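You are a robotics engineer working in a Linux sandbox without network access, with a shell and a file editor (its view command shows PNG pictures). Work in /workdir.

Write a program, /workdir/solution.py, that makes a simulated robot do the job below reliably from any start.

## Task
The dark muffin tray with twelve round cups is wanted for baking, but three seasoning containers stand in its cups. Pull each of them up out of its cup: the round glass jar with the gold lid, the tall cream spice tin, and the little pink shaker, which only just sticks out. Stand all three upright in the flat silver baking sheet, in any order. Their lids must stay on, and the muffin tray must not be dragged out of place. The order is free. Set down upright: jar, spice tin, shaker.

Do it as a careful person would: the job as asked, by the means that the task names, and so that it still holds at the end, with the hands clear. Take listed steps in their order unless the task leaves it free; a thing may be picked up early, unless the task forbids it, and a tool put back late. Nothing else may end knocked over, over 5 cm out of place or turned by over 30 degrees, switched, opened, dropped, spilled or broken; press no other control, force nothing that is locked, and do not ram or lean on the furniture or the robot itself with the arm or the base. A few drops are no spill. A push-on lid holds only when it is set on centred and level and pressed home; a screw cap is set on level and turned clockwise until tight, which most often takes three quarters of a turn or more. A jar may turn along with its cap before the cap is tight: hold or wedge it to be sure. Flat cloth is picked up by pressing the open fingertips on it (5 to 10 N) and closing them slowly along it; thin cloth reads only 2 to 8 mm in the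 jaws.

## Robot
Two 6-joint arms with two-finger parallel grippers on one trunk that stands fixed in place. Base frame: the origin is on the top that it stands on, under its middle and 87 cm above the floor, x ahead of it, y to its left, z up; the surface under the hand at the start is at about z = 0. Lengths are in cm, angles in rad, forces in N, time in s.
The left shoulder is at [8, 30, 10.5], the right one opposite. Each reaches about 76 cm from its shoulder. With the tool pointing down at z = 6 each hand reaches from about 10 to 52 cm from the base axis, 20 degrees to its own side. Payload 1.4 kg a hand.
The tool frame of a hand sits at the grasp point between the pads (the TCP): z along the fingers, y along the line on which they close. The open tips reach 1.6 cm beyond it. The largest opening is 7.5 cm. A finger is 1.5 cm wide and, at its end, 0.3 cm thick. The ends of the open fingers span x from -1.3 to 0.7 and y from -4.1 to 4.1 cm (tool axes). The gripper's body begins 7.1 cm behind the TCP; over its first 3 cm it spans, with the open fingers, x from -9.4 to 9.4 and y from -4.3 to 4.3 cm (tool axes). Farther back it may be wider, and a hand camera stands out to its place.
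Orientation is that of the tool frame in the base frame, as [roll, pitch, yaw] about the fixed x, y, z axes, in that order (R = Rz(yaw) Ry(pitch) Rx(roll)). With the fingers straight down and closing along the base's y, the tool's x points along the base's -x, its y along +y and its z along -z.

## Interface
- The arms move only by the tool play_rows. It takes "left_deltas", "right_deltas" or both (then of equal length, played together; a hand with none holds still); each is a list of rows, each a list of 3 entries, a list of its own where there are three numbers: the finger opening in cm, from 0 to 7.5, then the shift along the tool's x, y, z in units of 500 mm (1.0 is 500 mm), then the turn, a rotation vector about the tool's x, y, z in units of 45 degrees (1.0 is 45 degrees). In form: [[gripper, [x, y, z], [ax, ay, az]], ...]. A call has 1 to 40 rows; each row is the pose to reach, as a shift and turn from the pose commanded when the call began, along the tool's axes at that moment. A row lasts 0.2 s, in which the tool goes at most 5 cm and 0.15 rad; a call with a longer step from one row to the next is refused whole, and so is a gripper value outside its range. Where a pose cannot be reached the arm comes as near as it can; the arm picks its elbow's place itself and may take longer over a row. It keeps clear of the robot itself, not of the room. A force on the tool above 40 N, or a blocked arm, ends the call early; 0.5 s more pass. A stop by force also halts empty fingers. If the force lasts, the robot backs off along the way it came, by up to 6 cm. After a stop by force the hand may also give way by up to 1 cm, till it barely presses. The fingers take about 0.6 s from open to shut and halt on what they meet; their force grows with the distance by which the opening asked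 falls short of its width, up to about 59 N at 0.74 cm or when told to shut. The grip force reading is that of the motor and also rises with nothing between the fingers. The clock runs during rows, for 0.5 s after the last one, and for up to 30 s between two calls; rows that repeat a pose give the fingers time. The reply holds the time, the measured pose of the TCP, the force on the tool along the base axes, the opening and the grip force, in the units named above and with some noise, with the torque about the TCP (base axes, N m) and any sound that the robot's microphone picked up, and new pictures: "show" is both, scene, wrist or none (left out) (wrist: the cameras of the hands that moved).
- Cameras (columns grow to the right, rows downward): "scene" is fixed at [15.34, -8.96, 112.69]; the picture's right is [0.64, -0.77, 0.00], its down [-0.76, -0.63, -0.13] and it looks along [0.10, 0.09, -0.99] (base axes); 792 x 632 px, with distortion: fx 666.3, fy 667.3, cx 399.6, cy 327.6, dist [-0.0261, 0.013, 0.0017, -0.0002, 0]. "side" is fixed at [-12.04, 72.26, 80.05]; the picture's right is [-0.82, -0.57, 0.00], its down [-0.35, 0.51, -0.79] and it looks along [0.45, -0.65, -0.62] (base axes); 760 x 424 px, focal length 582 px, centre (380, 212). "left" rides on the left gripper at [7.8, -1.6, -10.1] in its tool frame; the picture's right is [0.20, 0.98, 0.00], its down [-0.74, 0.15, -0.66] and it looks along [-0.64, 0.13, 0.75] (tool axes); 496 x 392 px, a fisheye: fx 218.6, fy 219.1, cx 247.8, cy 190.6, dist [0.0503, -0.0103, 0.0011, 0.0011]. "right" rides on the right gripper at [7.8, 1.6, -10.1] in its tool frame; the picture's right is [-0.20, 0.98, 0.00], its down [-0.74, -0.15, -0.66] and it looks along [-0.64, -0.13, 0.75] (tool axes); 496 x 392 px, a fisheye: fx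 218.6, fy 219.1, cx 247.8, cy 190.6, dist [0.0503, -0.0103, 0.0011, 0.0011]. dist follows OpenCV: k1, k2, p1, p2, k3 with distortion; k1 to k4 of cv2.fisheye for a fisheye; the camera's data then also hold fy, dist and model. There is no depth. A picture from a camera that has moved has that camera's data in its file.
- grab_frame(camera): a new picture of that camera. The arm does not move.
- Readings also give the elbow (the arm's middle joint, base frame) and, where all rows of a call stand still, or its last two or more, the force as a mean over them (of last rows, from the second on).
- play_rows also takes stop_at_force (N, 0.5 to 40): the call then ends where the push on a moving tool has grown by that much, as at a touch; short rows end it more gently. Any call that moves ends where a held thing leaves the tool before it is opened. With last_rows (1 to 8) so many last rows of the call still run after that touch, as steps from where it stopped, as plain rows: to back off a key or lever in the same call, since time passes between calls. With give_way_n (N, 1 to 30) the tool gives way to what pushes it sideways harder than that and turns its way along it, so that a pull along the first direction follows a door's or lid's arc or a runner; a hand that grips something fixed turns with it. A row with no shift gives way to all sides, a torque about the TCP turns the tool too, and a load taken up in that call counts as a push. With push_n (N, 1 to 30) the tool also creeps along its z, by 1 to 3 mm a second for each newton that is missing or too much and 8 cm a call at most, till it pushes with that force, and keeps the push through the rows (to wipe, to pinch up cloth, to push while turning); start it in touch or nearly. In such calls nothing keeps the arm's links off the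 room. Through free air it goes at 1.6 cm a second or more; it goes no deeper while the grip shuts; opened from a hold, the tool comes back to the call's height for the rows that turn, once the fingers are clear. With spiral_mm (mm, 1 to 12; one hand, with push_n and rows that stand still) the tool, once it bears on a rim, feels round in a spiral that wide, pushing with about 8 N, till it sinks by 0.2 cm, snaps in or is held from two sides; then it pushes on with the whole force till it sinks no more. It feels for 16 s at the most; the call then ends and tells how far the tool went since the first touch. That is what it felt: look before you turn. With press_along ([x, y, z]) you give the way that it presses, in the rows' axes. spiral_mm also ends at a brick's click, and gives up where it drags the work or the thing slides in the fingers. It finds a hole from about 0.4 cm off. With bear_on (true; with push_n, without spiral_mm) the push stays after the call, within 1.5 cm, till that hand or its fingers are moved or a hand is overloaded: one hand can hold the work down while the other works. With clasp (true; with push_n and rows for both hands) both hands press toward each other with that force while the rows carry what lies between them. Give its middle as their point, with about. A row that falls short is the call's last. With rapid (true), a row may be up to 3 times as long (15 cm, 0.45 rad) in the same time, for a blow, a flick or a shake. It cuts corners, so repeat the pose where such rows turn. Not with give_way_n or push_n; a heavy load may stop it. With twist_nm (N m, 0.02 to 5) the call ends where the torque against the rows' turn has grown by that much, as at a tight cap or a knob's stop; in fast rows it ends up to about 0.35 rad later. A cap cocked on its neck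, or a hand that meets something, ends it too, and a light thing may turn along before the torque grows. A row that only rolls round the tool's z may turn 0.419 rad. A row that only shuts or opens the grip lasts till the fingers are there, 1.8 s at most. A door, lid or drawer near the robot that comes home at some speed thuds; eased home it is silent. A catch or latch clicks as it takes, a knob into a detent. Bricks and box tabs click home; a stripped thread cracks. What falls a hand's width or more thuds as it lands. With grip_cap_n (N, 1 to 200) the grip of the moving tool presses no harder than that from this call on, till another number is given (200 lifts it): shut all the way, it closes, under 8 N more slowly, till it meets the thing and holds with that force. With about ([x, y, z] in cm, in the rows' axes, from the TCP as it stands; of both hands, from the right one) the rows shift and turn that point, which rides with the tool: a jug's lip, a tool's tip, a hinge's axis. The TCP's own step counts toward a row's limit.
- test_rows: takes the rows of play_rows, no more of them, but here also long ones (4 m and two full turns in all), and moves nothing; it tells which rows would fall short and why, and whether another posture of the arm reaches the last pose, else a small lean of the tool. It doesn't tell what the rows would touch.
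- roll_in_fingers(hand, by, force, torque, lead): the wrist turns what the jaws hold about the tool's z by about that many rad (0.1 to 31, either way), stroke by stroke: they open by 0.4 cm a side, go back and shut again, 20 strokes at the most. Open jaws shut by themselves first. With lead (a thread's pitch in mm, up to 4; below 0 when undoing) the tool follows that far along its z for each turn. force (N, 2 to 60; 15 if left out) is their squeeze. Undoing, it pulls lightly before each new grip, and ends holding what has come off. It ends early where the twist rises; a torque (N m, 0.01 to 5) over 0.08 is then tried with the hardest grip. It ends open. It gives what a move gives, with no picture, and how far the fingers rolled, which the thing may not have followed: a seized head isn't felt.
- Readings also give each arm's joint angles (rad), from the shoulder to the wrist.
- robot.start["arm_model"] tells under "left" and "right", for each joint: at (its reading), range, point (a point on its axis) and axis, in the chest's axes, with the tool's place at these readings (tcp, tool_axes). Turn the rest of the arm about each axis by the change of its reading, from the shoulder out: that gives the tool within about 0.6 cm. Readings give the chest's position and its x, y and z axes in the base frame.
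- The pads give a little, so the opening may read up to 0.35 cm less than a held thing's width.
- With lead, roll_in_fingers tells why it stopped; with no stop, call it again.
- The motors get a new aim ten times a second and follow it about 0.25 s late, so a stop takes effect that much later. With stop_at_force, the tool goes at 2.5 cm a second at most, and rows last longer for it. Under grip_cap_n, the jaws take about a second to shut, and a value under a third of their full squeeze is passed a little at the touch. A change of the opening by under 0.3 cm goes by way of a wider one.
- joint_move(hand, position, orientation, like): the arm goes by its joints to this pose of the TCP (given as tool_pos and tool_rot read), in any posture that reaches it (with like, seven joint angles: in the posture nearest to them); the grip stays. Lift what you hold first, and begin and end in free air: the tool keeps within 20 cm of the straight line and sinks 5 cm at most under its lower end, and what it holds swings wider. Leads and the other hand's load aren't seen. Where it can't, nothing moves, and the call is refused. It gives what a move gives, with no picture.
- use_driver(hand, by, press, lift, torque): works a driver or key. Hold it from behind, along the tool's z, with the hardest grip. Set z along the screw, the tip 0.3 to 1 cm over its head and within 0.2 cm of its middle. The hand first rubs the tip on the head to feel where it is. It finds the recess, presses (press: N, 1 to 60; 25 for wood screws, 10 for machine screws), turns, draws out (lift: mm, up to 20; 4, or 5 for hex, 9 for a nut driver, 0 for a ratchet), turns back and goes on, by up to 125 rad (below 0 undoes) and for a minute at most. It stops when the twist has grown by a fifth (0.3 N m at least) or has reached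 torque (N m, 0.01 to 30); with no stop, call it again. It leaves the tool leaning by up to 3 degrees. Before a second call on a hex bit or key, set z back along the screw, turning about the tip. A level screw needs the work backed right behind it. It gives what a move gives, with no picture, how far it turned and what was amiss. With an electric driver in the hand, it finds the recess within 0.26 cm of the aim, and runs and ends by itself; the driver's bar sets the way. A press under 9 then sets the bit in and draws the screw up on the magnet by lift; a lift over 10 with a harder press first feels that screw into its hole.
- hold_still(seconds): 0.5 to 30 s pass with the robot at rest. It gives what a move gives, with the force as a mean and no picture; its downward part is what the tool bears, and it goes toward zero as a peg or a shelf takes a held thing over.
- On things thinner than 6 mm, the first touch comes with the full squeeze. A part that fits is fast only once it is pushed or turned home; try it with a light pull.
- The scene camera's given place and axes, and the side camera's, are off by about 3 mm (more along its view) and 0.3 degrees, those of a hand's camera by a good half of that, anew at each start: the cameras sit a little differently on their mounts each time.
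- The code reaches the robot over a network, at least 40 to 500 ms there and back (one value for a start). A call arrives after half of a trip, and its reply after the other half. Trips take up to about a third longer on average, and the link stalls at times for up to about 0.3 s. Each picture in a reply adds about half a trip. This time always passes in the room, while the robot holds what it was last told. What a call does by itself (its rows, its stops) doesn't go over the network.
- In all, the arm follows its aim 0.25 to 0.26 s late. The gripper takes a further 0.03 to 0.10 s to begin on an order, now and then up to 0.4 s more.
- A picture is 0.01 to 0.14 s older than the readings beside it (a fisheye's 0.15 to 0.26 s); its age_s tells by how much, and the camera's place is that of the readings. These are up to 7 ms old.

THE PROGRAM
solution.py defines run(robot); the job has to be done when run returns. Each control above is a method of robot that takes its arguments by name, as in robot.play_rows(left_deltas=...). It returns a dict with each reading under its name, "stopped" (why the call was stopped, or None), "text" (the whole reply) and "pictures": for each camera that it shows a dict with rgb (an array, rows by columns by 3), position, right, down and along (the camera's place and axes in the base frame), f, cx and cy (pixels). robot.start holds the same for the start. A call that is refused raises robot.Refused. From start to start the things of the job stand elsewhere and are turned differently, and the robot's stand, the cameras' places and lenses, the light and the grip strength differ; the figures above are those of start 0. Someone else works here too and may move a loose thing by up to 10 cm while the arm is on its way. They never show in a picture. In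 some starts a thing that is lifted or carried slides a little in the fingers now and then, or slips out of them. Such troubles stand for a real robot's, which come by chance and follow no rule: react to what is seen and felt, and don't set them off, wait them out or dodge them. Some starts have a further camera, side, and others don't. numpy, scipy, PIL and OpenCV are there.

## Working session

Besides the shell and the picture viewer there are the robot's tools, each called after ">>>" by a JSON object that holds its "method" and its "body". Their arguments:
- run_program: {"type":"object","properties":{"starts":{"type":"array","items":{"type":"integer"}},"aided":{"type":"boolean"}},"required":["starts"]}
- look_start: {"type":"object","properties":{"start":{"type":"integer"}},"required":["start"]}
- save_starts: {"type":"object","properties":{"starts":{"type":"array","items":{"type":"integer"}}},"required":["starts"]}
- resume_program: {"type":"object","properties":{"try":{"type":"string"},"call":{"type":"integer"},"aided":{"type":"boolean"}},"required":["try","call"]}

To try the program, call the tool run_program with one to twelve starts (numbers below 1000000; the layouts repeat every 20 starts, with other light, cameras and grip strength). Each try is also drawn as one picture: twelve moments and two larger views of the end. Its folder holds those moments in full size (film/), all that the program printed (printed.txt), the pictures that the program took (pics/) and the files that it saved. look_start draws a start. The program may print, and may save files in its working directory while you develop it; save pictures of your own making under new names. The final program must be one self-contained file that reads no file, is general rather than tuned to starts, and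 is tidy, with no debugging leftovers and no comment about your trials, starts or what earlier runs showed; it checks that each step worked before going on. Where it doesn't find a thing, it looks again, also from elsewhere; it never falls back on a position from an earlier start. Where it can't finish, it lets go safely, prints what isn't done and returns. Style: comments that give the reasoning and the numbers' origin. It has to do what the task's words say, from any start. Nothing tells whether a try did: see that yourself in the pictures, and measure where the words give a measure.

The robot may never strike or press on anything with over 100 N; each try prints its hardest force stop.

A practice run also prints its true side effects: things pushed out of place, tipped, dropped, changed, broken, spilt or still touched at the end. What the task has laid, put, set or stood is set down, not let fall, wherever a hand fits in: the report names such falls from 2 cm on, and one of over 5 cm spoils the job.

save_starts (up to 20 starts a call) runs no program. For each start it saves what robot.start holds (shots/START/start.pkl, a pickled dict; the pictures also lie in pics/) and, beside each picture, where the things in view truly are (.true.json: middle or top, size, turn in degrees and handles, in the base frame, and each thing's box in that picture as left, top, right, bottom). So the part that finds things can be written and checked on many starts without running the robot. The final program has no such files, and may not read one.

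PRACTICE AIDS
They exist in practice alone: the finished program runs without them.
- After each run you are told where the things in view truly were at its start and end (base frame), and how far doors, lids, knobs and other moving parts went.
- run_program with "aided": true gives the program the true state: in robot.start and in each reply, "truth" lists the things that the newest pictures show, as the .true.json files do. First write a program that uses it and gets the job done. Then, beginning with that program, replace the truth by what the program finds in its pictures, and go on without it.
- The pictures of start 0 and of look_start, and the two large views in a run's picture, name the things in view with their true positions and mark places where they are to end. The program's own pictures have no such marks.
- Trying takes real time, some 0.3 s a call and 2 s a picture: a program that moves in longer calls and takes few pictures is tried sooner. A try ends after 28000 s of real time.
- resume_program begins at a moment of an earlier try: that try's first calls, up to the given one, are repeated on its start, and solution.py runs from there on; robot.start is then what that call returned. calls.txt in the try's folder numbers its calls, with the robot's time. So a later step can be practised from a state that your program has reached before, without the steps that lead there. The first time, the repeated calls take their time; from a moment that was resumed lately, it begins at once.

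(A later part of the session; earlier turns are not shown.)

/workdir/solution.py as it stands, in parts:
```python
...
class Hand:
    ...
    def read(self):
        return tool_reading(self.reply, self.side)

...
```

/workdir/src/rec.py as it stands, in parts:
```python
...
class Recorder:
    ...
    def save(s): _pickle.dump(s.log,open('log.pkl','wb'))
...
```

>>> {"method": "run_program", "body": {"starts": [198,199,200,201,202,203,204,205,206,207,208,209]}}

```text
start 198: the program ran to its end; ended at 229 s after 90 calls; force stops 0; side effects: none; picture: runs/038_start198/film.png
truly, at the start (base frame, cm): clove jar middle [29.1, -11.0, 7.9], turned 180.0 degrees; baking sheet top [38.7, 29.1, 0.4], turned 30.0 degrees; flowered spice tin middle [45.6, -19.0, 7.5], turned -180.0 degrees; salt shaker middle [37.3, -3.0, 2.5], turned 180.0 degrees; baking tray middle [38.7, 29.1, 0.9], turned 30.0 degrees; spice tin lid middle [45.6, -19.0, 12.4], turned -180.0 degrees; muffin tin middle [37.3, -15.0, 1.6], turned -90.0 degrees; clove jar lid middle [29.3, -11.0, 12.4], turned 180.0 degrees; salt shaker lid middle [37.3, -3.0, 4.9], turned 180.0 degrees
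truly, at the end (base frame, cm): clove jar middle [28.5, 24.9, 5.3], turned -142.0 degrees; baking sheet top [38.7, 29.1, 0.4], turned 30.0 degrees; flowered spice tin middle [38.9, 21.3, 5.0], turned -110.0 degrees; salt shaker middle [39.8, 31.9, 2.5], turned 153.0 degrees; clove jar lid middle [28.5, 24.9, 9.8], turned -142.0 degrees; salt shaker lid middle [39.8, 31.9, 4.9], turned 153.0 degrees

start 199: the program ran to its end; ended at 283 s after 100 calls; force stops 0; side effects: none; picture: runs/038_start199/film.png
truly, at the start (base frame, cm): clove jar middle [21.8, -19.1, 7.9], turned 180.0 degrees; baking sheet top [40.5, 15.3, 0.4], turned 164.0 degrees; flowered spice tin middle [38.3, -27.1, 7.5], turned -180.0 degrees; salt shaker middle [30.0, -11.1, 2.5], turned 180.0 degrees; spice tin lid middle [38.3, -27.1, 12.4], turned -180.0 degrees; muffin tin middle [30.0, -23.1, 1.6], turned -90.0 degrees; clove jar lid middle [22.0, -19.1, 12.4], turned 180.0 degrees; baking tray middle [40.5, 15.3, 0.9], turned 164.0 degrees; salt shaker lid middle [30.0, -11.1, 4.9], turned 180.0 degrees
truly, at the end (base frame, cm): clove jar middle [34.1, 12.5, 5.3], turned -141.0 degrees; baking sheet top [40.5, 15.3, 0.4], turned 164.0 degrees; flowered spice tin middle [47.2, 9.6, 5.0], turned -101.0 degrees; salt shaker middle [31.4, 22.9, 2.5], turned -180.0 degrees; salt shaker lid middle [31.4, 22.9, 4.9], turned -180.0 degrees; muffin tin middle [30.0, -23.1, 1.6], turned -90.0 degrees

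start 200: the program ran to its end; ended at 250 s after 96 calls; force stops 0; side effects: none; picture: runs/038_start200/film.png
truly, at the start (base frame, cm): clove jar middle [21.8, -13.1, 7.9], turned 180.0 degrees; baking sheet top [39.0, 28.7, 0.4], turned 30.0 degrees; flowered spice tin middle [38.3, -21.1, 7.5], turned -180.0 degrees; salt shaker middle [30.0, -5.1, 2.5], turned 180.0 degrees; spice tin lid middle [38.3, -21.1, 12.4], turned -180.0 degrees; baking tray middle [39.0, 28.7, 0.9], turned 30.0 degrees; muffin tin middle [30.0, -17.1, 1.6], turned -90.0 degrees; clove jar lid middle [22.0, -13.1, 12.4], turned 180.0 degrees; salt shaker lid middle [30.0, -5.1, 4.9], turned 180.0 degrees
truly, at the end (base frame, cm): clove jar middle [28.6, 27.3, 5.3], turned -97.0 degrees; baking sheet top [39.0, 28.7, 0.4], turned 30.0 degrees; flowered spice tin middle [32.3, 16.9, 5.0], turned -120.0 degrees; salt shaker middle [38.1, 21.8, 2.5], turned 165.0 degrees; clove jar lid middle [28.6, 27.3, 9.8], turned -97.0 degrees

start 201: the program ran to its end; ended at 248 s after 103 calls; force stops 0; side effects: none; picture: runs/038_start201/film.png
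truly, at the start (base frame, cm): clove jar middle [27.8, -6.0, 7.9], turned 180.0 degrees; baking sheet top [43.6, 31.9, 0.4], turned -35.0 degrees; flowered spice tin middle [44.3, -14.0, 7.5], turned -180.0 degrees; salt shaker middle [36.0, 2.0, 2.5], turned 180.0 degrees; baking tray middle [43.6, 31.9, 0.9], turned -35.0 degrees; spice tin lid middle [44.3, -14.0, 12.4], turned -180.0 degrees; muffin tin middle [36.0, -10.0, 1.6], turned -90.0 degrees; clove jar lid middle [28.0, -6.0, 12.4], turned 180.0 degrees; salt shaker lid middle [36.0, 2.0, 4.9], turned 180.0 degrees
truly, at the end (base frame, cm): clove jar middle [45.7, 22.4, 5.3], turned -113.0 degrees; baking sheet top [43.6, 31.9, 0.4], turned -35.0 degrees; flowered spice tin middle [42.9, 32.7, 5.0], turned 169.0 degrees; salt shaker middle [31.9, 34.4, 2.5], turned -110.0 degrees; salt shaker lid middle [31.9, 34.4, 4.9], turned -110.0 degrees; spice tin lid middle [42.9, 32.7, 9.8], turned 169.0 degrees

start 202: the program ran to its end; ended at 268 s after 96 calls; force stops 0; side effects: none; picture: runs/038_start202/film.png
truly, at the start (base frame, cm): clove jar middle [44.0, 11.0, 7.9], turned 0.0 degrees; baking sheet top [30.9, -26.0, 0.4], turned -100.0 degrees; flowered spice tin middle [27.5, 19.0, 7.5], turned 0.0 degrees; salt shaker middle [35.8, 3.0, 2.5], turned 0.0 degrees; baking tray middle [30.9, -26.0, 0.9], turned -100.0 degrees; spice tin lid middle [27.5, 19.0, 12.4], turned 0.0 degrees; clove jar lid middle [43.8, 11.0, 12.4], turned 0.0 degrees; muffin tin middle [35.8, 15.0, 1.6], turned 90.0 degrees; salt shaker lid middle [35.8, 3.0, 4.9], turned 0.0 degrees
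truly, at the end (base frame, cm): clove jar middle [28.9, -29.5, 5.3], turned -74.0 degrees; baking sheet top [30.9, -26.0, 0.4], turned -100.0 degrees; flowered spice tin middle [28.9, -14.5, 5.0], turned -63.0 degrees; salt shaker middle [36.6, -22.2, 2.5], turned -77.0 degrees; clove jar lid middle [28.9, -29.5, 9.8], turned -74.0 degrees; baking tray middle [30.9, -26.0, 0.9], turned -100.0 degrees

start 203: the program ran to its end; ended at 278 s after 103 calls; force stops 0; side effects: none; picture: runs/038_start203/film.png
truly, at the start (base frame, cm): clove jar middle [16.8, -2.0, 7.9], turned 180.0 degrees; baking sheet top [33.9, 36.0, 0.4], turned 96.0 degrees; flowered spice tin middle [33.3, -10.0, 7.5], turned -180.0 degrees; salt shaker middle [25.0, 6.0, 2.5], turned 180.0 degrees; baking tray middle [33.9, 36.0, 0.9], turned 96.0 degrees; spice tin lid middle [33.3, -10.0, 12.4], turned -180.0 degrees; salt shaker lid middle [25.0, 6.0, 4.9], turned 180.0 degrees; muffin tin middle [25.0, -6.0, 1.6], turned -90.0 degrees; clove jar lid middle [17.0, -2.0, 12.4], turned 180.0 degrees
truly, at the end (base frame, cm): clove jar middle [29.3, 22.7, 5.3], turned -92.0 degrees; baking sheet top [33.9, 36.0, 0.4], turned 96.0 degrees; flowered spice tin middle [32.5, 31.4, 5.0], turned 153.0 degrees; salt shaker middle [36.3, 40.6, 2.5], turned -174.0 degrees; salt shaker lid middle [36.3, 40.6, 4.9], turned -174.0 degrees; spice tin lid middle [32.5, 31.4, 9.8], turned 153.0 degrees; baking tray middle [33.9, 36.0, 0.9], turned 96.0 degrees; clove jar lid middle [29.3, 22.7, 9.8], turned -92.0 degrees

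start 204: the program ran to its end; ended at 242 s after 92 calls; force stops 0; side effects: none; picture: runs/038_start204/film.png
truly, at the start (base frame, cm): clove jar middle [25.7, -11.0, 7.9], turned 180.0 degrees; baking sheet top [35.9, 23.4, 0.4], turned -5.0 degrees; flowered spice tin middle [42.2, -19.0, 7.5], turned -180.0 degrees; salt shaker middle [33.9, -3.0, 2.5], turned 180.0 degrees; spice tin lid middle [42.2, -19.0, 12.4], turned -180.0 degrees; baking tray middle [35.9, 23.4, 0.9], turned -5.0 degrees; muffin tin middle [33.9, -15.0, 1.6], turned -90.0 degrees; clove jar lid middle [25.9, -11.0, 12.4], turned 180.0 degrees; salt shaker lid middle [33.9, -3.0, 4.9], turned 180.0 degrees
truly, at the end (base frame, cm): clove jar middle [25.6, 26.1, 5.3], turned -130.0 degrees; baking sheet top [35.9, 23.4, 0.4], turned -5.0 degrees; flowered spice tin middle [31.9, 17.3, 5.0], turned -115.0 degrees; salt shaker middle [36.0, 23.5, 2.5], turned 166.0 degrees; clove jar lid middle [25.6, 26.1, 9.8], turned -130.0 degrees

start 205: the program ran to its end; ended at 240 s after 95 calls; force stops 0; side effects: none; picture: runs/038_start205/film.png
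truly, at the start (base frame, cm): clove jar middle [21.8, -24.4, 7.9], turned 180.0 degrees; baking sheet top [43.4, 13.7, 0.4], turned -13.0 degrees; flowered spice tin middle [38.3, -32.4, 7.5], turned -180.0 degrees; salt shaker middle [30.0, -16.4, 2.5], turned 180.0 degrees; spice tin lid middle [38.3, -32.4, 12.4], turned -180.0 degrees; salt shaker lid middle [30.0, -16.4, 4.9], turned 180.0 degrees; muffin tin middle [30.0, -28.4, 1.6], turned -90.0 degrees; clove jar lid middle [22.0, -24.4, 12.4], turned 180.0 degrees; baking tray middle [43.4, 13.7, 0.9], turned -13.0 degrees
truly, at the end (base frame, cm): clove jar middle [37.1, 19.7, 5.3], turned -128.0 degrees; baking sheet top [43.4, 13.7, 0.4], turned -13.0 degrees; flowered spice tin middle [45.5, 10.8, 5.0], turned -119.0 degrees; salt shaker middle [35.4, 7.2, 2.5], turned -127.0 degrees; muffin tin middle [30.0, -28.4, 1.6], turned -90.0 degrees

start 206: the program ran to its end; ended at 297 s after 98 calls; force stops 0; side effects: none; picture: runs/038_start206/film.png
truly, at the start (base frame, cm): clove jar middle [32.4, -6.0, 7.9], turned 180.0 degrees; baking sheet top [36.9, 30.0, 0.4], turned -8.0 degrees; flowered spice tin middle [48.9, -14.0, 7.5], turned -180.0 degrees; salt shaker middle [40.6, 2.0, 2.5], turned 180.0 degrees; baking tray middle [36.9, 30.0, 0.9], turned -8.0 degrees; spice tin lid middle [48.9, -14.0, 12.4], turned -180.0 degrees; muffin tin middle [40.6, -10.0, 1.6], turned -90.0 degrees; clove jar lid middle [32.6, -6.0, 12.4], turned 180.0 degrees; salt shaker lid middle [40.6, 2.0, 4.9], turned 180.0 degrees
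truly, at the end (base frame, cm): clove jar middle [37.0, 25.7, 5.3], turned -139.0 degrees; baking sheet top [36.9, 30.0, 0.4], turned -8.0 degrees; flowered spice tin middle [24.2, 25.4, 5.0], turned -108.0 degrees; salt shaker middle [28.6, 33.5, 2.5], turned -140.0 degrees; salt shaker lid middle [28.6, 33.5, 4.9], turned -140.0 degrees; spice tin lid middle [24.2, 25.4, 9.8], turned -108.0 degrees; clove jar lid middle [37.0, 25.7, 9.8], turned -139.0 degrees; baking tray middle [36.9, 30.0, 0.9], turned -8.0 degrees

start 207: the program ran to its end; ended at 283 s after 108 calls; force stops 0; side effects: none; picture: runs/038_start207/film.png
truly, at the start (base frame, cm): clove jar middle [21.8, -17.1, 7.9], turned 180.0 degrees; baking sheet top [36.7, 24.8, 0.4], turned -19.0 degrees; flowered spice tin middle [38.3, -25.1, 7.5], turned -180.0 degrees; salt shaker middle [30.0, -9.1, 2.5], turned 180.0 degrees; spice tin lid middle [38.3, -25.1, 12.4], turned -180.0 degrees; baking tray middle [36.7, 24.8, 0.9], turned -19.0 degrees; muffin tin middle [30.0, -21.1, 1.6], turned -90.0 degrees; clove jar lid middle [22.0, -17.1, 12.4], turned 180.0 degrees; salt shaker lid middle [30.0, -9.1, 4.9], turned 180.0 degrees
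truly, at the end (base frame, cm): clove jar middle [35.0, 25.0, 5.3], turned -96.0 degrees; baking sheet top [36.7, 24.8, 0.4], turned -19.0 degrees; flowered spice tin middle [23.5, 22.8, 5.0], turned -107.0 degrees; salt shaker middle [40.9, 15.3, 2.5], turned -142.0 degrees; spice tin lid middle [23.5, 22.8, 9.8], turned -107.0 degrees; clove jar lid middle [35.0, 25.0, 9.8], turned -96.0 degrees

start 208: the program ran to its end; ended at 343 s after 132 calls; force stops 0; side effects: none; picture: runs/038_start208/film.png
truly, at the start (base frame, cm): clove jar middle [34.5, -6.0, 7.9], turned 180.0 degrees; baking sheet top [42.0, 31.8, 0.4], turned -180.0 degrees; flowered spice tin middle [51.0, -14.0, 7.5], turned -180.0 degrees; salt shaker middle [42.7, 2.0, 2.5], turned 180.0 degrees; baking tray middle [42.0, 31.8, 0.9], turned -180.0 degrees; spice tin lid middle [51.0, -14.0, 12.4], turned -180.0 degrees; muffin tin middle [42.7, -10.0, 1.6], turned -90.0 degrees; clove jar lid middle [34.7, -6.0, 12.4], turned 180.0 degrees; salt shaker lid middle [42.7, 2.0, 4.9], turned 180.0 degrees
truly, at the end (base frame, cm): clove jar middle [37.7, 33.9, 5.3], turned -121.0 degrees; baking sheet top [42.0, 31.8, 0.4], turned -180.0 degrees; flowered spice tin middle [30.7, 25.0, 5.0], turned -114.0 degrees; salt shaker middle [46.5, 26.7, 2.5], turned -110.0 degrees; clove jar lid middle [37.7, 33.9, 9.8], turned -121.0 degrees; spice tin lid middle [30.7, 25.0, 9.8], turned -114.0 degrees
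Trouble: the jar has slid down too far to be carried on.

start 209: the program ran to its end; ended at 245 s after 96 calls; force stops 0; side effects: none; picture: runs/038_start209/film.png
truly, at the start (base frame, cm): clove jar middle [41.9, 11.0, 7.9], turned 0.0 degrees; baking sheet top [33.5, -32.2, 0.4], turned 2.0 degrees; flowered spice tin middle [25.4, 19.0, 7.5], turned 0.0 degrees; salt shaker middle [33.7, 3.0, 2.5], turned 0.0 degrees; baking tray middle [33.5, -32.2, 0.9], turned 2.0 degrees; spice tin lid middle [25.4, 19.0, 12.4], turned 0.0 degrees; clove jar lid middle [41.7, 11.0, 12.4], turned 0.0 degrees; muffin tin middle [33.7, 15.0, 1.6], turned 90.0 degrees; salt shaker lid middle [33.7, 3.0, 4.9], turned 0.0 degrees
truly, at the end (base frame, cm): clove jar middle [33.9, -34.0, 5.3], turned -72.0 degrees; baking sheet top [33.5, -32.2, 0.4], turned 2.0 degrees; flowered spice tin middle [23.4, -28.1, 5.0], turned -74.0 degrees; salt shaker middle [37.7, -24.5, 2.5], turned -35.0 degrees; spice tin lid middle [23.4, -28.1, 9.8], turned -74.0 degrees; clove jar lid middle [33.9, -34.0, 9.8], turned -72.0 degrees; baking tray middle [33.5, -32.2, 0.9], turned 2.0 degrees
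```

```bash
cd /workdir && sed -n 1330,1809p solution.py
```

```text
BRISK, STEADY, GENTLE = 3.5, 2.5, 1.0      # cm a row: empty in the open, carrying, and close to things
FEELER = 0.4         # a step when feeling for a surface; friction would swallow a shorter one


class Trouble(Exception):
    """A step did not turn out as planned."""


@contextmanager
def going_on():
    """Report a trouble, and go on after the block."""
    try:
        yield
    except Trouble as trouble:
        print(f"Trouble: {trouble}.")


class Hand:
    def __init__(self, robot, side):
        self.robot, self.side, self.reply = robot, side, robot.start
        self.arm = Linkage(side, robot.start)
        self.order = FULL_OPENING      # what the jaws are told
        self.parked = self.heard_pop = False

    @property
    def read(self):
        return tool_reading(self.reply, self.side)

    @property
    def pose(self):
        return self.arm.as_true(self.read)

    @property
    def opening(self):
        return self.reply[f"{self.side}_opening"]

    @property
    def borne(self):
        """The upward force on the tool."""
        return self.reply[f"{self.side}_contact_force"][2]

    def holds(self):
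        """Whether there is something between the jaws. A grip that has gone slack is shut again first."""
        if self.order == 0 and self.reply[f"{self.side}_gripper_force"] < GRIP / 3:
            self.set_jaws(0)
        return self.order == 0 and self.opening > 1.5

    def play(self, goals, **options):
        """A row for each goal, given as it should read. The rows count from where the tool was last
        told to be, so taking them from where it is makes up for the sag of the soft joints."""
        steps = self.read.inverse() @ goals
        turns = Rotation.from_matrix(steps.axes).as_rotvec() / (45 * DEG)
        rows = [[float(self.order), (shift / 50).tolist(), turn.tolist()] for shift, turn in zip(steps.at, turns)]
        try:
            self.reply = self.robot.play_rows(**{f"{self.side}_deltas": rows}, **options)
        except self.robot.Refused as refusal:
            raise Trouble(f"a move was refused: {refusal}")
        self.parked, heard = False, str(self.reply.get("heard"))
        if "pop" in heard or "snap" in heard:       # a lid pops as it comes loose, and snaps as it goes home
            self.heard_pop = heard.rfind("pop") > heard.rfind("snap")
        if self.reply["stopped"]:
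            raise Trouble(f"the {self.side} hand was stopped: {self.reply['stopped']}")

    def follow(self, way, pace):
        """Go to a pose, or along many, easing in and out."""
        now = self.pose
        at = np.concatenate([[now.at], way.at.reshape(-1, 3)])
        axes = Rotation.from_matrix(np.concatenate([[now.axes], way.axes.reshape(-1, 3, 3)]))
        # A row may go 5 cm or turn 0.15 rad, so a radian counts as 35 cm.
        lengths = np.maximum(np.linalg.norm(np.diff(at, axis=0), axis=1), 35 * (axes[:-1].inv() * axes[1:]).magnitude())
        run = np.concatenate([[0], np.cumsum(lengths + 1e-6)])
        share = np.linspace(0, 1, int(1.4 * run[-1] / pace) + 3)[1:]
        marks = np.minimum(share - 0.4 * np.sin(2 * np.pi * share) / (2 * np.pi), 1) * run[-1]
        goals = self.arm.as_read(Pose(np.stack([np.interp(marks, run, at[:, k]) for k in range(3)], -1),
                                      Slerp(run, axes)(marks).as_matrix()))
        while len(goals.at):
            self.play(goals[:40])
            # A row that is out of reach ends the call, but those after it may well be in reach again.
            nearest = np.linalg.norm(goals.at[:40] - self.read.at, axis=1).argmin()
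            goals = goals[nearest + 1 if "out of reach" in self.reply["text"] else 40:]
        if np.linalg.norm(self.pose.at - at[-1]) > 3:
            raise Trouble(f"the {self.side} hand fell short of its goal")

    def approach(self, goal, pace):
        """Go to a pose low down that should be free. Friction alone reads as a push of 6 N at most."""
        self.follow(goal, pace)
        if self.borne > 12:
            raise Trouble(f"the {self.side} hand has come down on something")

    def step_down(self):
        """One feeling step, with a row of rest after it. Tells how far the tool sank."""
        before = self.read
        self.play(before[None][[0, 0, 0]].shifted(np.outer((0.5, 1, 1), -UP * FEELER)))
        return before.at[2] - self.read.at[2]

    def feel_down(self, depth):
        """Step down, by `depth` at most, till the tool or its load bears on something. Tells whether it does.

        Where the arm is stiff a touch shows as force, and where it is soft as a step that comes short.
        A millimetre short counts as a newton; friction alone brings the two to less than 3.
        """
        forces = [self.borne]
        for _ in range(round(depth / FEELER)):
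            short = FEELER - self.step_down()
            if self.borne - np.median(forces) + 10 * short > 4:
                return True
            forces.append(self.borne)
        return False

    def set_jaws(self, opening):
        self.order = opening
        self.play(self.read[None][[0] * 6], grip_cap_n=GRIP)

    def picture(self, mask_fingers=True):
        picture = Picture(self.robot.grab_frame(camera=self.side)["pictures"][self.side])
        cover_own_hand(picture, self.read, self.opening if mask_fingers else None)
        picture.pose = self.pose @ self.read.inverse() @ picture.pose
        return picture

    def look(self, world):
        """A picture whose place is put right by the tray or the sheet in it. The arm learns from that too."""
        picture, before = self.picture(), self.pose
        terms = self.arm.error_terms(self.read)
        spread = np.sqrt(np.diag(terms @ self.arm.doubt @ terms.T)) + (0.2, 0.2, 0.2, 0.01, 0.01, 0.01)
        match = match_flats(picture, world, before.at, spread)
        if match:
            true = match.motion.inverse() @ before
            error = np.append(true.at - before.at, turn_between(before.axes, true.axes))
            self.arm.learn(self.read, error, match.information)
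            picture.pose = self.pose @ before.inverse() @ picture.pose
        return picture


def out_from(arm, bearing, distance, z, lean):
    """Tool poses at a bearing and a distance from the arm's base, leaning outward."""
    bearing, distance, z = np.broadcast_arrays(bearing, distance, z)
    at = np.append(arm.base, 0) + distance[..., None] * about_z(bearing)[..., 0] + z[..., None] * UP
    return leaning(at, bearing, lean)


def legs(way, longest):
    """A way cut into pieces of about the same length."""
    run = np.cumsum(np.linalg.norm(np.diff(way.at, axis=0, prepend=way.at[:1]), axis=1))
    piece = np.floor(run / (run[-1] + 1e-6) * np.ceil(run[-1] / longest))
    return [way[piece == number] for number in np.unique(piece)]


# ------------------------------------------------------------------ the job

HIGH = 23.0          # a hand up here is well clear of the tallest container, which ends at 13.2
ATTEMPTS = 5         # at each thing
# A thing that has slid down in the fingers would drag, so the hand looks at it after this much of the way.
# The heavy jar slides farthest, and the light shaker hardly at all.
LEG = {JAR: 10.0, TIN: 12.0, SHAKER: 25.0}
# Pinched higher than this, a thing would be held by its lid after one more slide, so it is gripped anew.
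HIGHEST_PINCH = {JAR: 6.4, TIN: 8.2, SHAKER: 3.3}


def resting_places(arm):
    """Poses up high for a hand: out at its side, and stretched out farther ahead."""
    return [out_from(arm, arm.sign * bearing * DEG, distance, HIGH, 40 * DEG)
            for bearing, distance in ((80, 28), (40, 44), (20, 44), (0, 44))]


def is_done(kind, world):
    """Whether a thing stands upright, wholly on the sheet's floor."""
    pose = world.things[kind]
    foot = world.sheet.local(pose.place(skin(kind)[:8]))
    return tilt_of(pose) < 8 * DEG and outside(foot, SHEET_FLOOR_HALF).max() < 0.3


class Job:
    def __init__(self, robot):
        self.robot = robot
        self.hands = {side: Hand(robot, side) for side in ("left", "right")}
        self.world = World(NOWHERE, NOWHERE)
        self.unseen, self.loose_lids = set(KINDS), set()
        self.first_scene = None

    # -------------------------------------------------------------- moving an empty hand

    def travel(self, hand, goal):
        way = route(hand.arm, hand.pose, goal, FULL_OPENING, self.world)[1]
        if way is None:
            raise Trouble(f"the {hand.side} hand has no free way")
        hand.follow(way, BRISK)

    def travel_high(self, hand, goal):
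        """Go to a pose up high. While something is unaccounted for, only the way by straight up is sure to be free."""
        arm, now = hand.arm, hand.pose
        way = None if self.unseen else route(arm, now, goal, FULL_OPENING, self.world)[1]
        raised = out_from(arm, arm.bearing(now.at), min(arm.distance(now.at), 45), HIGH, 40 * DEG)
        hand.follow(way or arc(arm, raised, goal, np.linspace(0, 1, 20), [0])[0], BRISK)

    def park(self, but=None):
        """Swing the arms out to their sides, out of each other's way."""
        for hand in self.hands.values():
            if hand is not but and not hand.parked:
                self.travel_high(hand, resting_places(hand.arm)[0])
                hand.parked = True

    def clear_view(self):
        """Park the arms. But the scene camera may look over a shoulder, and that arm then goes where it hides less."""
        self.park()
        eye = np.array(self.robot.start["pictures"]["scene"]["position"])
        marks = np.concatenate([placed(self.world.tray, TRAY_OUTLINE), placed(self.world.sheet, SHEET_OUTLINE)])[:, 0]
        for hand in self.hands.values():
            places = resting_places(hand.arm)
            hidden = [share_hidden(hand.arm, place, eye, marks) for place in places]
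            if min(hidden) < hidden[0] - 0.15:
                self.travel_high(hand, places[np.argmin(hidden)])

    def overlook(self, hand, place):
        """Look down on a place with a hand's camera, which sees best some 15 cm beyond the hand."""
        arm = hand.arm
        self.park(but=hand)
        distance, lean = (grid.ravel() for grid in np.meshgrid(np.arange(20, 47, 2), np.arange(15, 46, 5) * DEG))
        poses = out_from(arm, np.clip(arm.bearing(place), -60 * DEG, 60 * DEG), distance, HIGH, lean)
        reserve, yaw, gap = gaps(arm, poses, FULL_OPENING, self.world)
        cost = strain(reserve - 2, yaw, gap - 2) + 0.1 * np.abs(arm.distance(place) - 15 - distance) + 5 * lean
        if np.isfinite(cost).any():
            self.travel_high(hand, poses[cost.argmin()])
        return hand.look(self.world)

    # -------------------------------------------------------------- looking

    def fixed_picture(self, camera="scene"):
        picture = Picture(self.robot.grab_frame(camera=camera)["pictures"][camera])
        for hand in self.hands.values():
            cover_arm(picture, hand.arm, hand.pose)
        return picture

    def other_views(self, place):
        """Pictures from one viewpoint after another: of this place from close by, and then of the whole counter."""
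        hands = sorted(self.hands.values(), key=lambda hand: hand.arm.distance(place))
        yield self.overlook(hands[0], place)
        if "side" in self.robot.start["pictures"]:
            side = self.fixed_picture("side")
            match = match_flats(side, self.world, self.world.tray.at, (0.6, 0.6, 0.4, 0.006, 0.006, 0.006))
            side.pose = match.motion.inverse() @ side.pose if match else side.pose
            yield side
        for hand in hands:
            for y in (0, 25, 50):
                yield self.overlook(hand, np.array([35.0, hand.arm.sign * y, 0]))
                if y == 0:
                    yield self.fixed_picture()      # the arm is no longer over what it may have hidden

    def follow_flats(self, pictures):
        """Find the tray and the sheet anew. Tells whether both were seen, and whether either has moved."""
        old = self.world
        tray = next(filter(None, (find_tray(picture, old) for picture in pictures)), None)
        beside = replace(old, tray=tray or old.tray)
        sheet = next(filter(None, (find_sheet(picture, beside) for picture in pictures)), None)
        new = self.world = old.with_flats(tray or old.tray, sheet or old.sheet)
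        moved = not (close_to(old.tray, new.tray, 0.8, 2 * DEG) and close_to(old.sheet, new.sheet, 0.8, 2 * DEG))
        return bool(tray and sheet), moved

    def locate(self, kind, scene):
        """Find a thing. The view from afar will do only if it shows it clearly, in a cup or where it was set down."""
        fit = find_thing([scene], kind, self.world, thorough=False)
        lost = kind in self.unseen and kind in self.world.things
        if lost or fit.quality < SURE or tilt_of(fit.pose) > STANDS:
            self.unseen.add(kind)
            for picture in self.other_views(find_thing([scene], kind, self.world).pose.at):
                fit = find_thing([scene, picture], kind, self.world)
                if fit.quality > LIKELY:
                    break
        if fit.quality > LIKELY:
            self.world.things[kind] = fit.pose
            self.unseen.discard(kind)

    def survey(self):
        """Find everything, from as many places as that takes. The scene camera's picture sets the measure."""
        self.clear_view()
        scene = self.fixed_picture()
        scene.earlier, self.first_scene = self.first_scene, self.first_scene or scene
        pictures = itertools.chain([scene], self.other_views(np.array([35.0, 0, 0])))
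        if not any(self.follow_flats(so_far)[0] for so_far in itertools.accumulate([picture] for picture in pictures)):
            raise Trouble("the muffin tray or the baking sheet is nowhere to be seen")
        for kind in sorted(KINDS, key=lambda kind: kind in self.unseen):       # lest a lost one be taken for another
            self.locate(kind, scene)

    # -------------------------------------------------------------- taking

    def take(self, hand, move):
        """Close in on a thing, looking twice on the way, and grip it."""
        kind = move.kind
        self.park(but=hand)
        hand.order = move.opening
        hand.arm.tried.append(self.world.things[kind] @ move.grip)
        self.travel(hand, (self.world.things[kind] @ move.grip).backed(LOOK_BACK))
        scene = self.fixed_picture()
        if self.follow_flats([scene])[1]:
            raise Trouble("the tray or the sheet has been moved")
        for back in (5.5, 1.0):
            picture, guess = hand.look(self.world), self.world.things[kind]
            spread = (0.3, 0.3, 0.1, 0.03, 0.03, 0.06) if tilt_of(guess) < STANDS else (0.4, 0.4, 0.3, 0.06, 0.06, 0.06)
            fit = refine([scene, picture], kind, guess, self.world, spread)
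            if fit.quality < LIKELY / 2:
                self.unseen.add(kind)
                raise Trouble(f"the {kind.name} is not where it was")
            pose = self.world.things[kind] = fit.pose
            hand.approach((pose @ move.grip).backed(back), 1.5 if back > 2 else GENTLE)
        hand.approach(pose @ move.grip, GENTLE / 2)
        hand.set_jaws(0)
        # The pads give, so the opening reads up to 0.35 cm less than the width.
        if not (hand.holds() and move.width - 0.8 < hand.opening < move.width + 0.7):
            raise Trouble(f"the jaws closed to {hand.opening:.1f} cm on the {kind.name}")

    def check_hold(self, hand, move):
        """Bring the move's grip up to date, for the thing may have slid or swung in the fingers."""
        if not hand.holds():
            raise Trouble(f"the {move.kind.name} has slipped out")
        tool = hand.pose
        pose = pose_in_hand(hand.picture(mask_fingers=False), move.kind, tool, tool @ move.grip.inverse(), self.world)
        self.world.things[move.kind], move.grip = pose, pose.inverse() @ tool

    # -------------------------------------------------------------- carrying and setting down

    def way_to_spot(self, hand, move):
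        """The way to over the move's spot. It gets another if that no longer suits the grip or the sheet."""
        others, pose = self.world.without(move.kind), hand.pose @ move.grip.inverse()
        if move.spot and (move.only_turns or
                          np.isfinite(station_cost(hand.arm, move.kind, move.spot, move.grip, move.parting, others))):
            way = carry_route(move, pose, others)[1]
            if way:
                return way
        spots = spots_for(move.kind, others, pose.at, move.interim)
        # Where the arm can't hold it quite upright, a little lean will do: it rocks back onto its foot.
        for share in (0, -0.4, 0.4, -0.7, 0.7):
            found = with_routes(releases(replace(move, cost=0), *spots, others, share * move.safe_lean), pose, others)
            if found:
                move.spot = found[0].spot
                return carry_route(move, pose, others)[1]
        raise Trouble(f"there is no way to stand the {move.kind.name} down")

    def keeps_its_place(self, hand, move, way, pace):
        """Take the held thing along a way, leg by leg, for as long as it stays put in the fingers."""
        kind, grip = move.kind, move.grip
        for leg in legs(way, LEG[kind]):
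            hand.follow(leg, pace)
            self.check_hold(hand, move)
            if not move.interim and move.grip.backed(-PINCH).at[2] > HIGHEST_PINCH[kind]:
                raise Trouble(f"the {kind.name} has slid down too far to be carried on")
            if not close_to(grip, move.grip, 0.8, 7 * DEG):
                return False
        return True

    def carry(self, hand, move):
        """Lift the held thing straight up, take it to just over its spot, and see that the sheet is still there."""
        for _ in range(6):
            rise = lift_needed(move.kind, hand.pose.place(move.load), self.world)
            if rise > 0.7 and not self.keeps_its_place(hand, move, hand.pose.shifted(UP * rise)[None], GENTLE):
                continue
            if self.keeps_its_place(hand, move, self.way_to_spot(hand, move), STEADY):
                if not self.follow_flats([self.fixed_picture()])[1]:
                    return
                move.spot = None
        raise Trouble(f"the {move.kind.name} does not come to rest over its spot")

    def lower(self, hand, move):
        """Lower the held thing onto its spot. The hand keeps its attitude, which is known to be in reach."""
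        pose = hand.pose @ move.grip.inverse()
        # The hand's height and the thing's place in it are each known to about 0.6 cm.
        over = middle_of(move.kind, move.spot).at + UP * 1.6
        hand.follow(hand.pose.shifted(over - middle_of(move.kind, pose).at), GENTLE)
        if not hand.feel_down(4.8):
            raise Trouble(f"the {move.kind.name} does not touch down")

    def stand(self, hand, move):
        """Bring the held thing to its spot, and let go once it is sure to stay upright."""
        for _ in range(3):
            self.carry(hand, move)
            self.lower(hand, move)
            self.check_hold(hand, move)
            pose, ground = self.world.things[move.kind], move.spot.at[2]
            if tilt_of(pose) < move.safe_lean and pose.place(skin(move.kind))[:, 2].min() < ground + 1.6:
                self.world.things[move.kind] = standing(*pose.at[:2], ground, pose.yaw)
                hand.set_jaws(move.parting)
                return
        raise Trouble(f"the {move.kind.name} keeps coming down askew")

    def stand_nearby(self, hand, move):
        move.spot, move.interim = None, True
        self.check_hold(hand, move)
        self.stand(hand, move)

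    def lay_down(self, hand, move):
        """Bring the thing as it is down to whatever is below, so that it does not fall."""
        pose = hand.pose @ move.grip.inverse()
        rest = let_down(move.kind, middle_of(move.kind, pose), self.world)
        hand.follow(hand.pose.shifted(rest.at + UP * HOVER - pose.at), GENTLE)
        if tilt_of(pose) < STANDS:
            hand.feel_down(2.4)

    def press_lid(self, hand, kind):
        """Press a lid that has popped home again, with the shut fingertips."""
        pose = self.world.things[kind]
        tips = leaning(pose.at + UP * (kind.height + 3), hand.arm.bearing(pose.at), np.arange(15, 61, 5) * DEG)
        tools = tips.backed(FINGER_TIPS)
        cost = strain(*gaps(hand.arm, tools, FULL_OPENING, self.world)) + 0.5 * np.arange(len(tools.at))
        if tilt_of(pose) > STANDS or not np.isfinite(cost).any():
            raise Trouble(f"the lid of the {kind.name} can't be pressed")
        hand.order, above = FULL_OPENING, tools[cost.argmin()]
        self.travel(hand, above)
        hand.set_jaws(0)
        hand.feel_down(3.6)
        for _ in range(4):       # it goes home at about 12 N
            if hand.heard_pop and hand.borne < 16:
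                hand.step_down()
        hand.follow(above, GENTLE)
        hand.set_jaws(FULL_OPENING)

    # -------------------------------------------------------------- all of it

    def transfer(self, move):
        """One attempt at one thing. Whatever comes of it, the hand ends empty and clear of it."""
        hand, kind = self.hands[move.arm.side], move.kind
        hand.heard_pop = kind in self.loose_lids
        with going_on():
            self.take(hand, move)
            steps = (self.carry,) if move.only_turns else (self.stand, self.stand_nearby)
            for step in (*steps, self.lay_down):
                with going_on():
                    if hand.holds():
                        step(hand, move)
        with going_on():
            close_by = hand.order == 0 or from_thing(kind, self.world.things[kind], hand.pose.at) < 4
            if hand.order == 0:
                self.unseen.add(kind)
                self.world.things[kind] = hand.pose @ move.grip.inverse()      # where to look for it first
                hand.set_jaws(move.opening)
            if close_by:
                hand.follow(hand.pose.backed(LOOK_BACK), 1.5)
            if hand.heard_pop:
                self.press_lid(hand, kind)
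        self.loose_lids = self.loose_lids | {kind} if hand.heard_pop else self.loose_lids - {kind}

    def next_move(self, kinds):
        """The first move of the best plan. What no arm can take all the way goes part of it, or is turned round."""
        arms = [hand.arm for hand in self.hands.values()]
        moves = plan(arms, kinds, self.world)
        moves = moves or [move for kind in kinds for move in moves_for(arms, kind, self.world, interim=True)]
        if moves:
            return moves[0]
        toppled = [kind for kind in kinds if tilt_of(self.world.things[kind]) > STANDS]
        turns = [move for kind in toppled for arm in arms for move in turning_moves(arm, kind, self.world)]
        return min(turns, key=lambda move: move.cost, default=None)

    def left_to_do(self):
        return [kind for kind in KINDS if kind in self.unseen or not is_done(kind, self.world)]

    def work(self):
        self.follow_flats([self.fixed_picture()])       # a first glance, to know what the arms must not hide
        self.survey()
        # A hand is up to 2 cm and 6 degrees from where it reads. A look at the tray tells by how much.
        for hand in self.hands.values():
            with going_on():
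                self.overlook(hand, self.world.tray.at)
        attempts = dict.fromkeys(KINDS, 0)
        while move := self.next_move([k for k in self.left_to_do() if k not in self.unseen and attempts[k] < ATTEMPTS]):
            attempts[move.kind] += 1
            self.transfer(move)
            with going_on():
                self.park()
            self.survey()
        self.park()


def run(robot):
    job = Job(robot)
    try:
        job.work()
    except Trouble as trouble:
        print(f"Giving up: {trouble}.")
    for kind in job.left_to_do():
        reason = "is not to be found" if kind in job.unseen else "does not stand on the baking sheet"
        print(f"Not done: the {kind.name} {reason}.")
    for kind in job.loose_lids:
        print(f"Not done: the lid of the {kind.name} has come loose.")
```

```bash
cd /workdir && python3 - <<'E'
import re
src=open('t_fin.py').read()
new='''D={198:((38.7,29.1,30),(28.5,24.9,-142),(38.9,21.3,-110),(39.8,31.9,153)),
199:((40.5,15.3,164),(34.1,12.5,-141),(47.2,9.6,-101),(31.4,22.9,-180)),
200:((39.0,28.7,30),(28.6,27.3,-97),(32.3,16.9,-120),(38.1,21.8,165)),
201:((43.6,31.9,-35),(45.7,22.4,-113),(42.9,32.7,169),(31.9,34.4,-110)),
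202:((30.9,-26.0,-100),(28.9,-29.5,-74),(28.9,-14.5,-63),(36.6,-22.2,-77)),
203:((33.9,36.0,96),(29.3,22.7,-92),(32.5,31.4,153),(36.3,40.6,-174)),
204:((35.9,23.4,-5),(25.6,26.1,-130),(31.9,17.3,-115),(36.0,23.5,166)),
205:((43.4,13.7,-13),(37.1,19.7,-128),(45.5,10.8,-119),(35.4,7.2,-127)),
206:((36.9,30.0,-8),(37.0,25.7,-139),(24.2,25.4,-108),(28.6,33.5,-140)),
207:((36.7,24.8,-19),(35.0,25.0,-96),(23.5,22.8,-107),(40.9,15.3,-142)),
208:((42.0,31.8,-180),(37.7,33.9,-121),(30.7,25.0,-114),(46.5,26.7,-110)),
209:((33.5,-32.2,2),(33.9,-34.0,-72),(23.4,-28.1,-74),(37.7,-24.5,-35))}
def R'''
exec(re.sub(r'D=\{.*?\}\ndef R',lambda m:new,src,flags=re.S))
E
for d in runs/038_*; do [ -s $d/printed.txt ] && { echo $d; cat $d/printed.txt; }; done; cmp solution.py runs/038_start209/solution.py && cmp solution.py keep/sol_final.py && echo same
python3 - <<'E'
from PIL import Image, ImageDraw
import glob
ds=sorted(glob.glob('/workdir/runs/038_start*'))
W,H=420,335
out=Image.new('RGB',(4*W,3*H))
for i,d in enumerate(ds):
    f=sorted(glob.glob(d+'/pics/*scene*.png')+glob.glob(d+'/pics/*scene*.jpg'))[-1]
    im=Image.open(f).convert('RGB'); im.thumbnail((W,H))
    ImageDraw.Draw(im).text((4,4),d[-3:],fill=(255,255,0))
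    out.paste(im,(i%4*W,i//4*H))
out.save('/workdir/ends_038.png')
E
```

```text
198 [3.7, 1.9, 7.7]
199 [4.2, 5.5, 4.9]
200 [4.7, 2.1, 4.0]
201 [2.1, 8.9, 4.9]
202 [7.3, 3.7, 4.8]
203 [1.9, 6.8, 7.2]
204 [4.2, 2.4, 10.0]
205 [4.2, 6.5, 1.5]
206 [4.4, 2.7, 6.9]
207 [8.3, 3.0, 1.9]
208 [6.6, 2.0, 4.6]
209 [6.8, 4.5, 2.1]
runs/038_start208
Trouble: the jar has slid down too far to be carried on.
same
```

View /workdir/runs/038_start208/film.png

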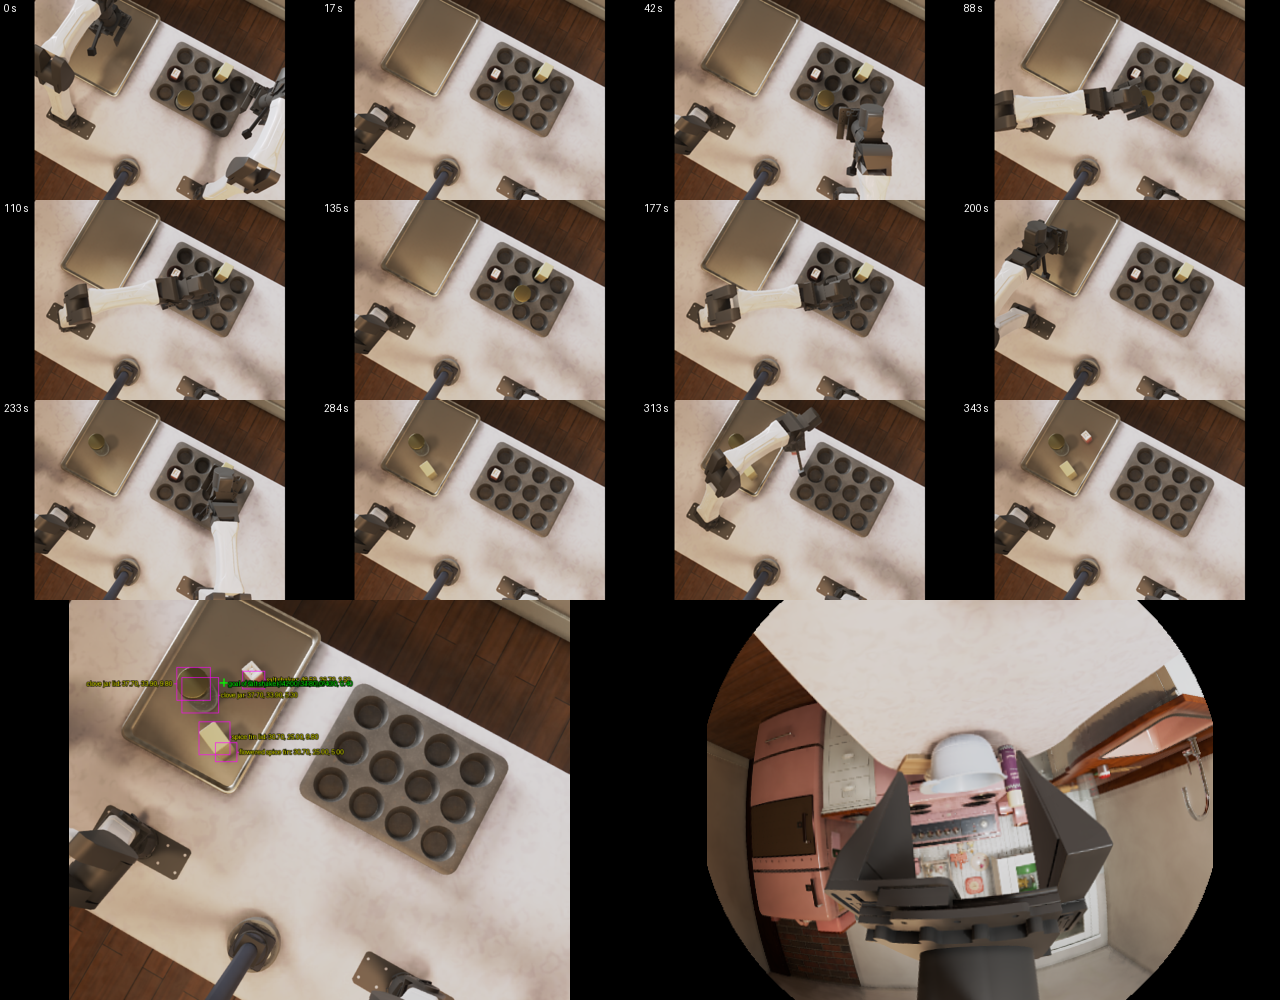

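View /workdir/ends_038.png

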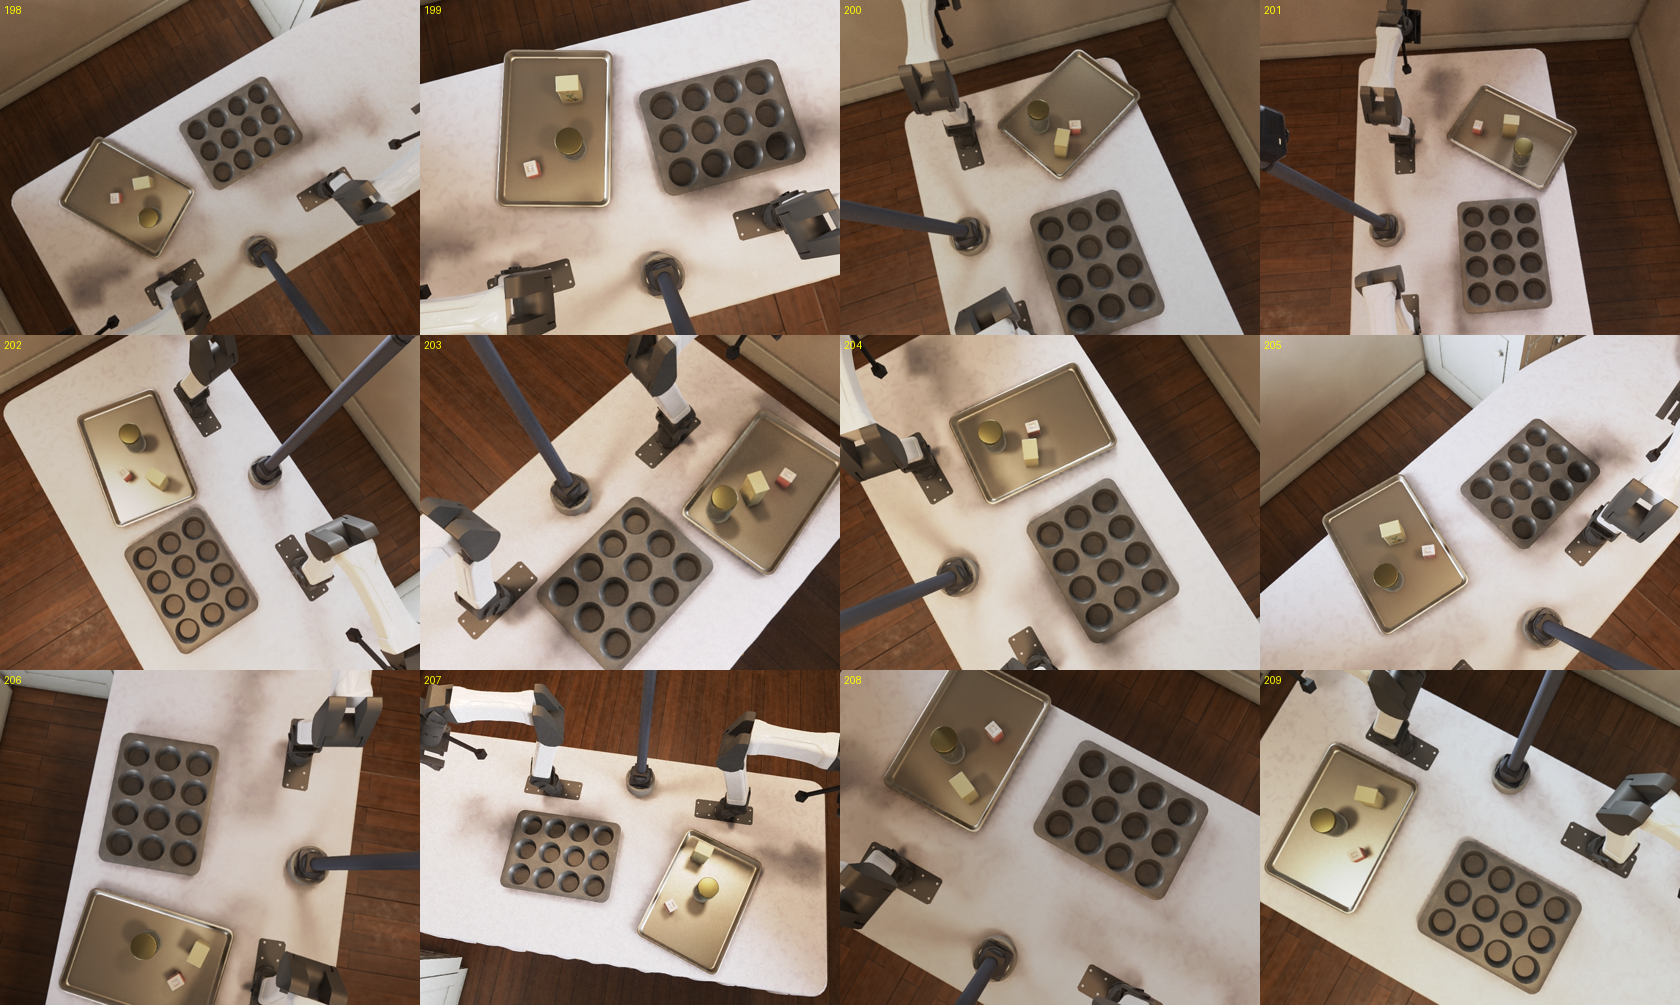

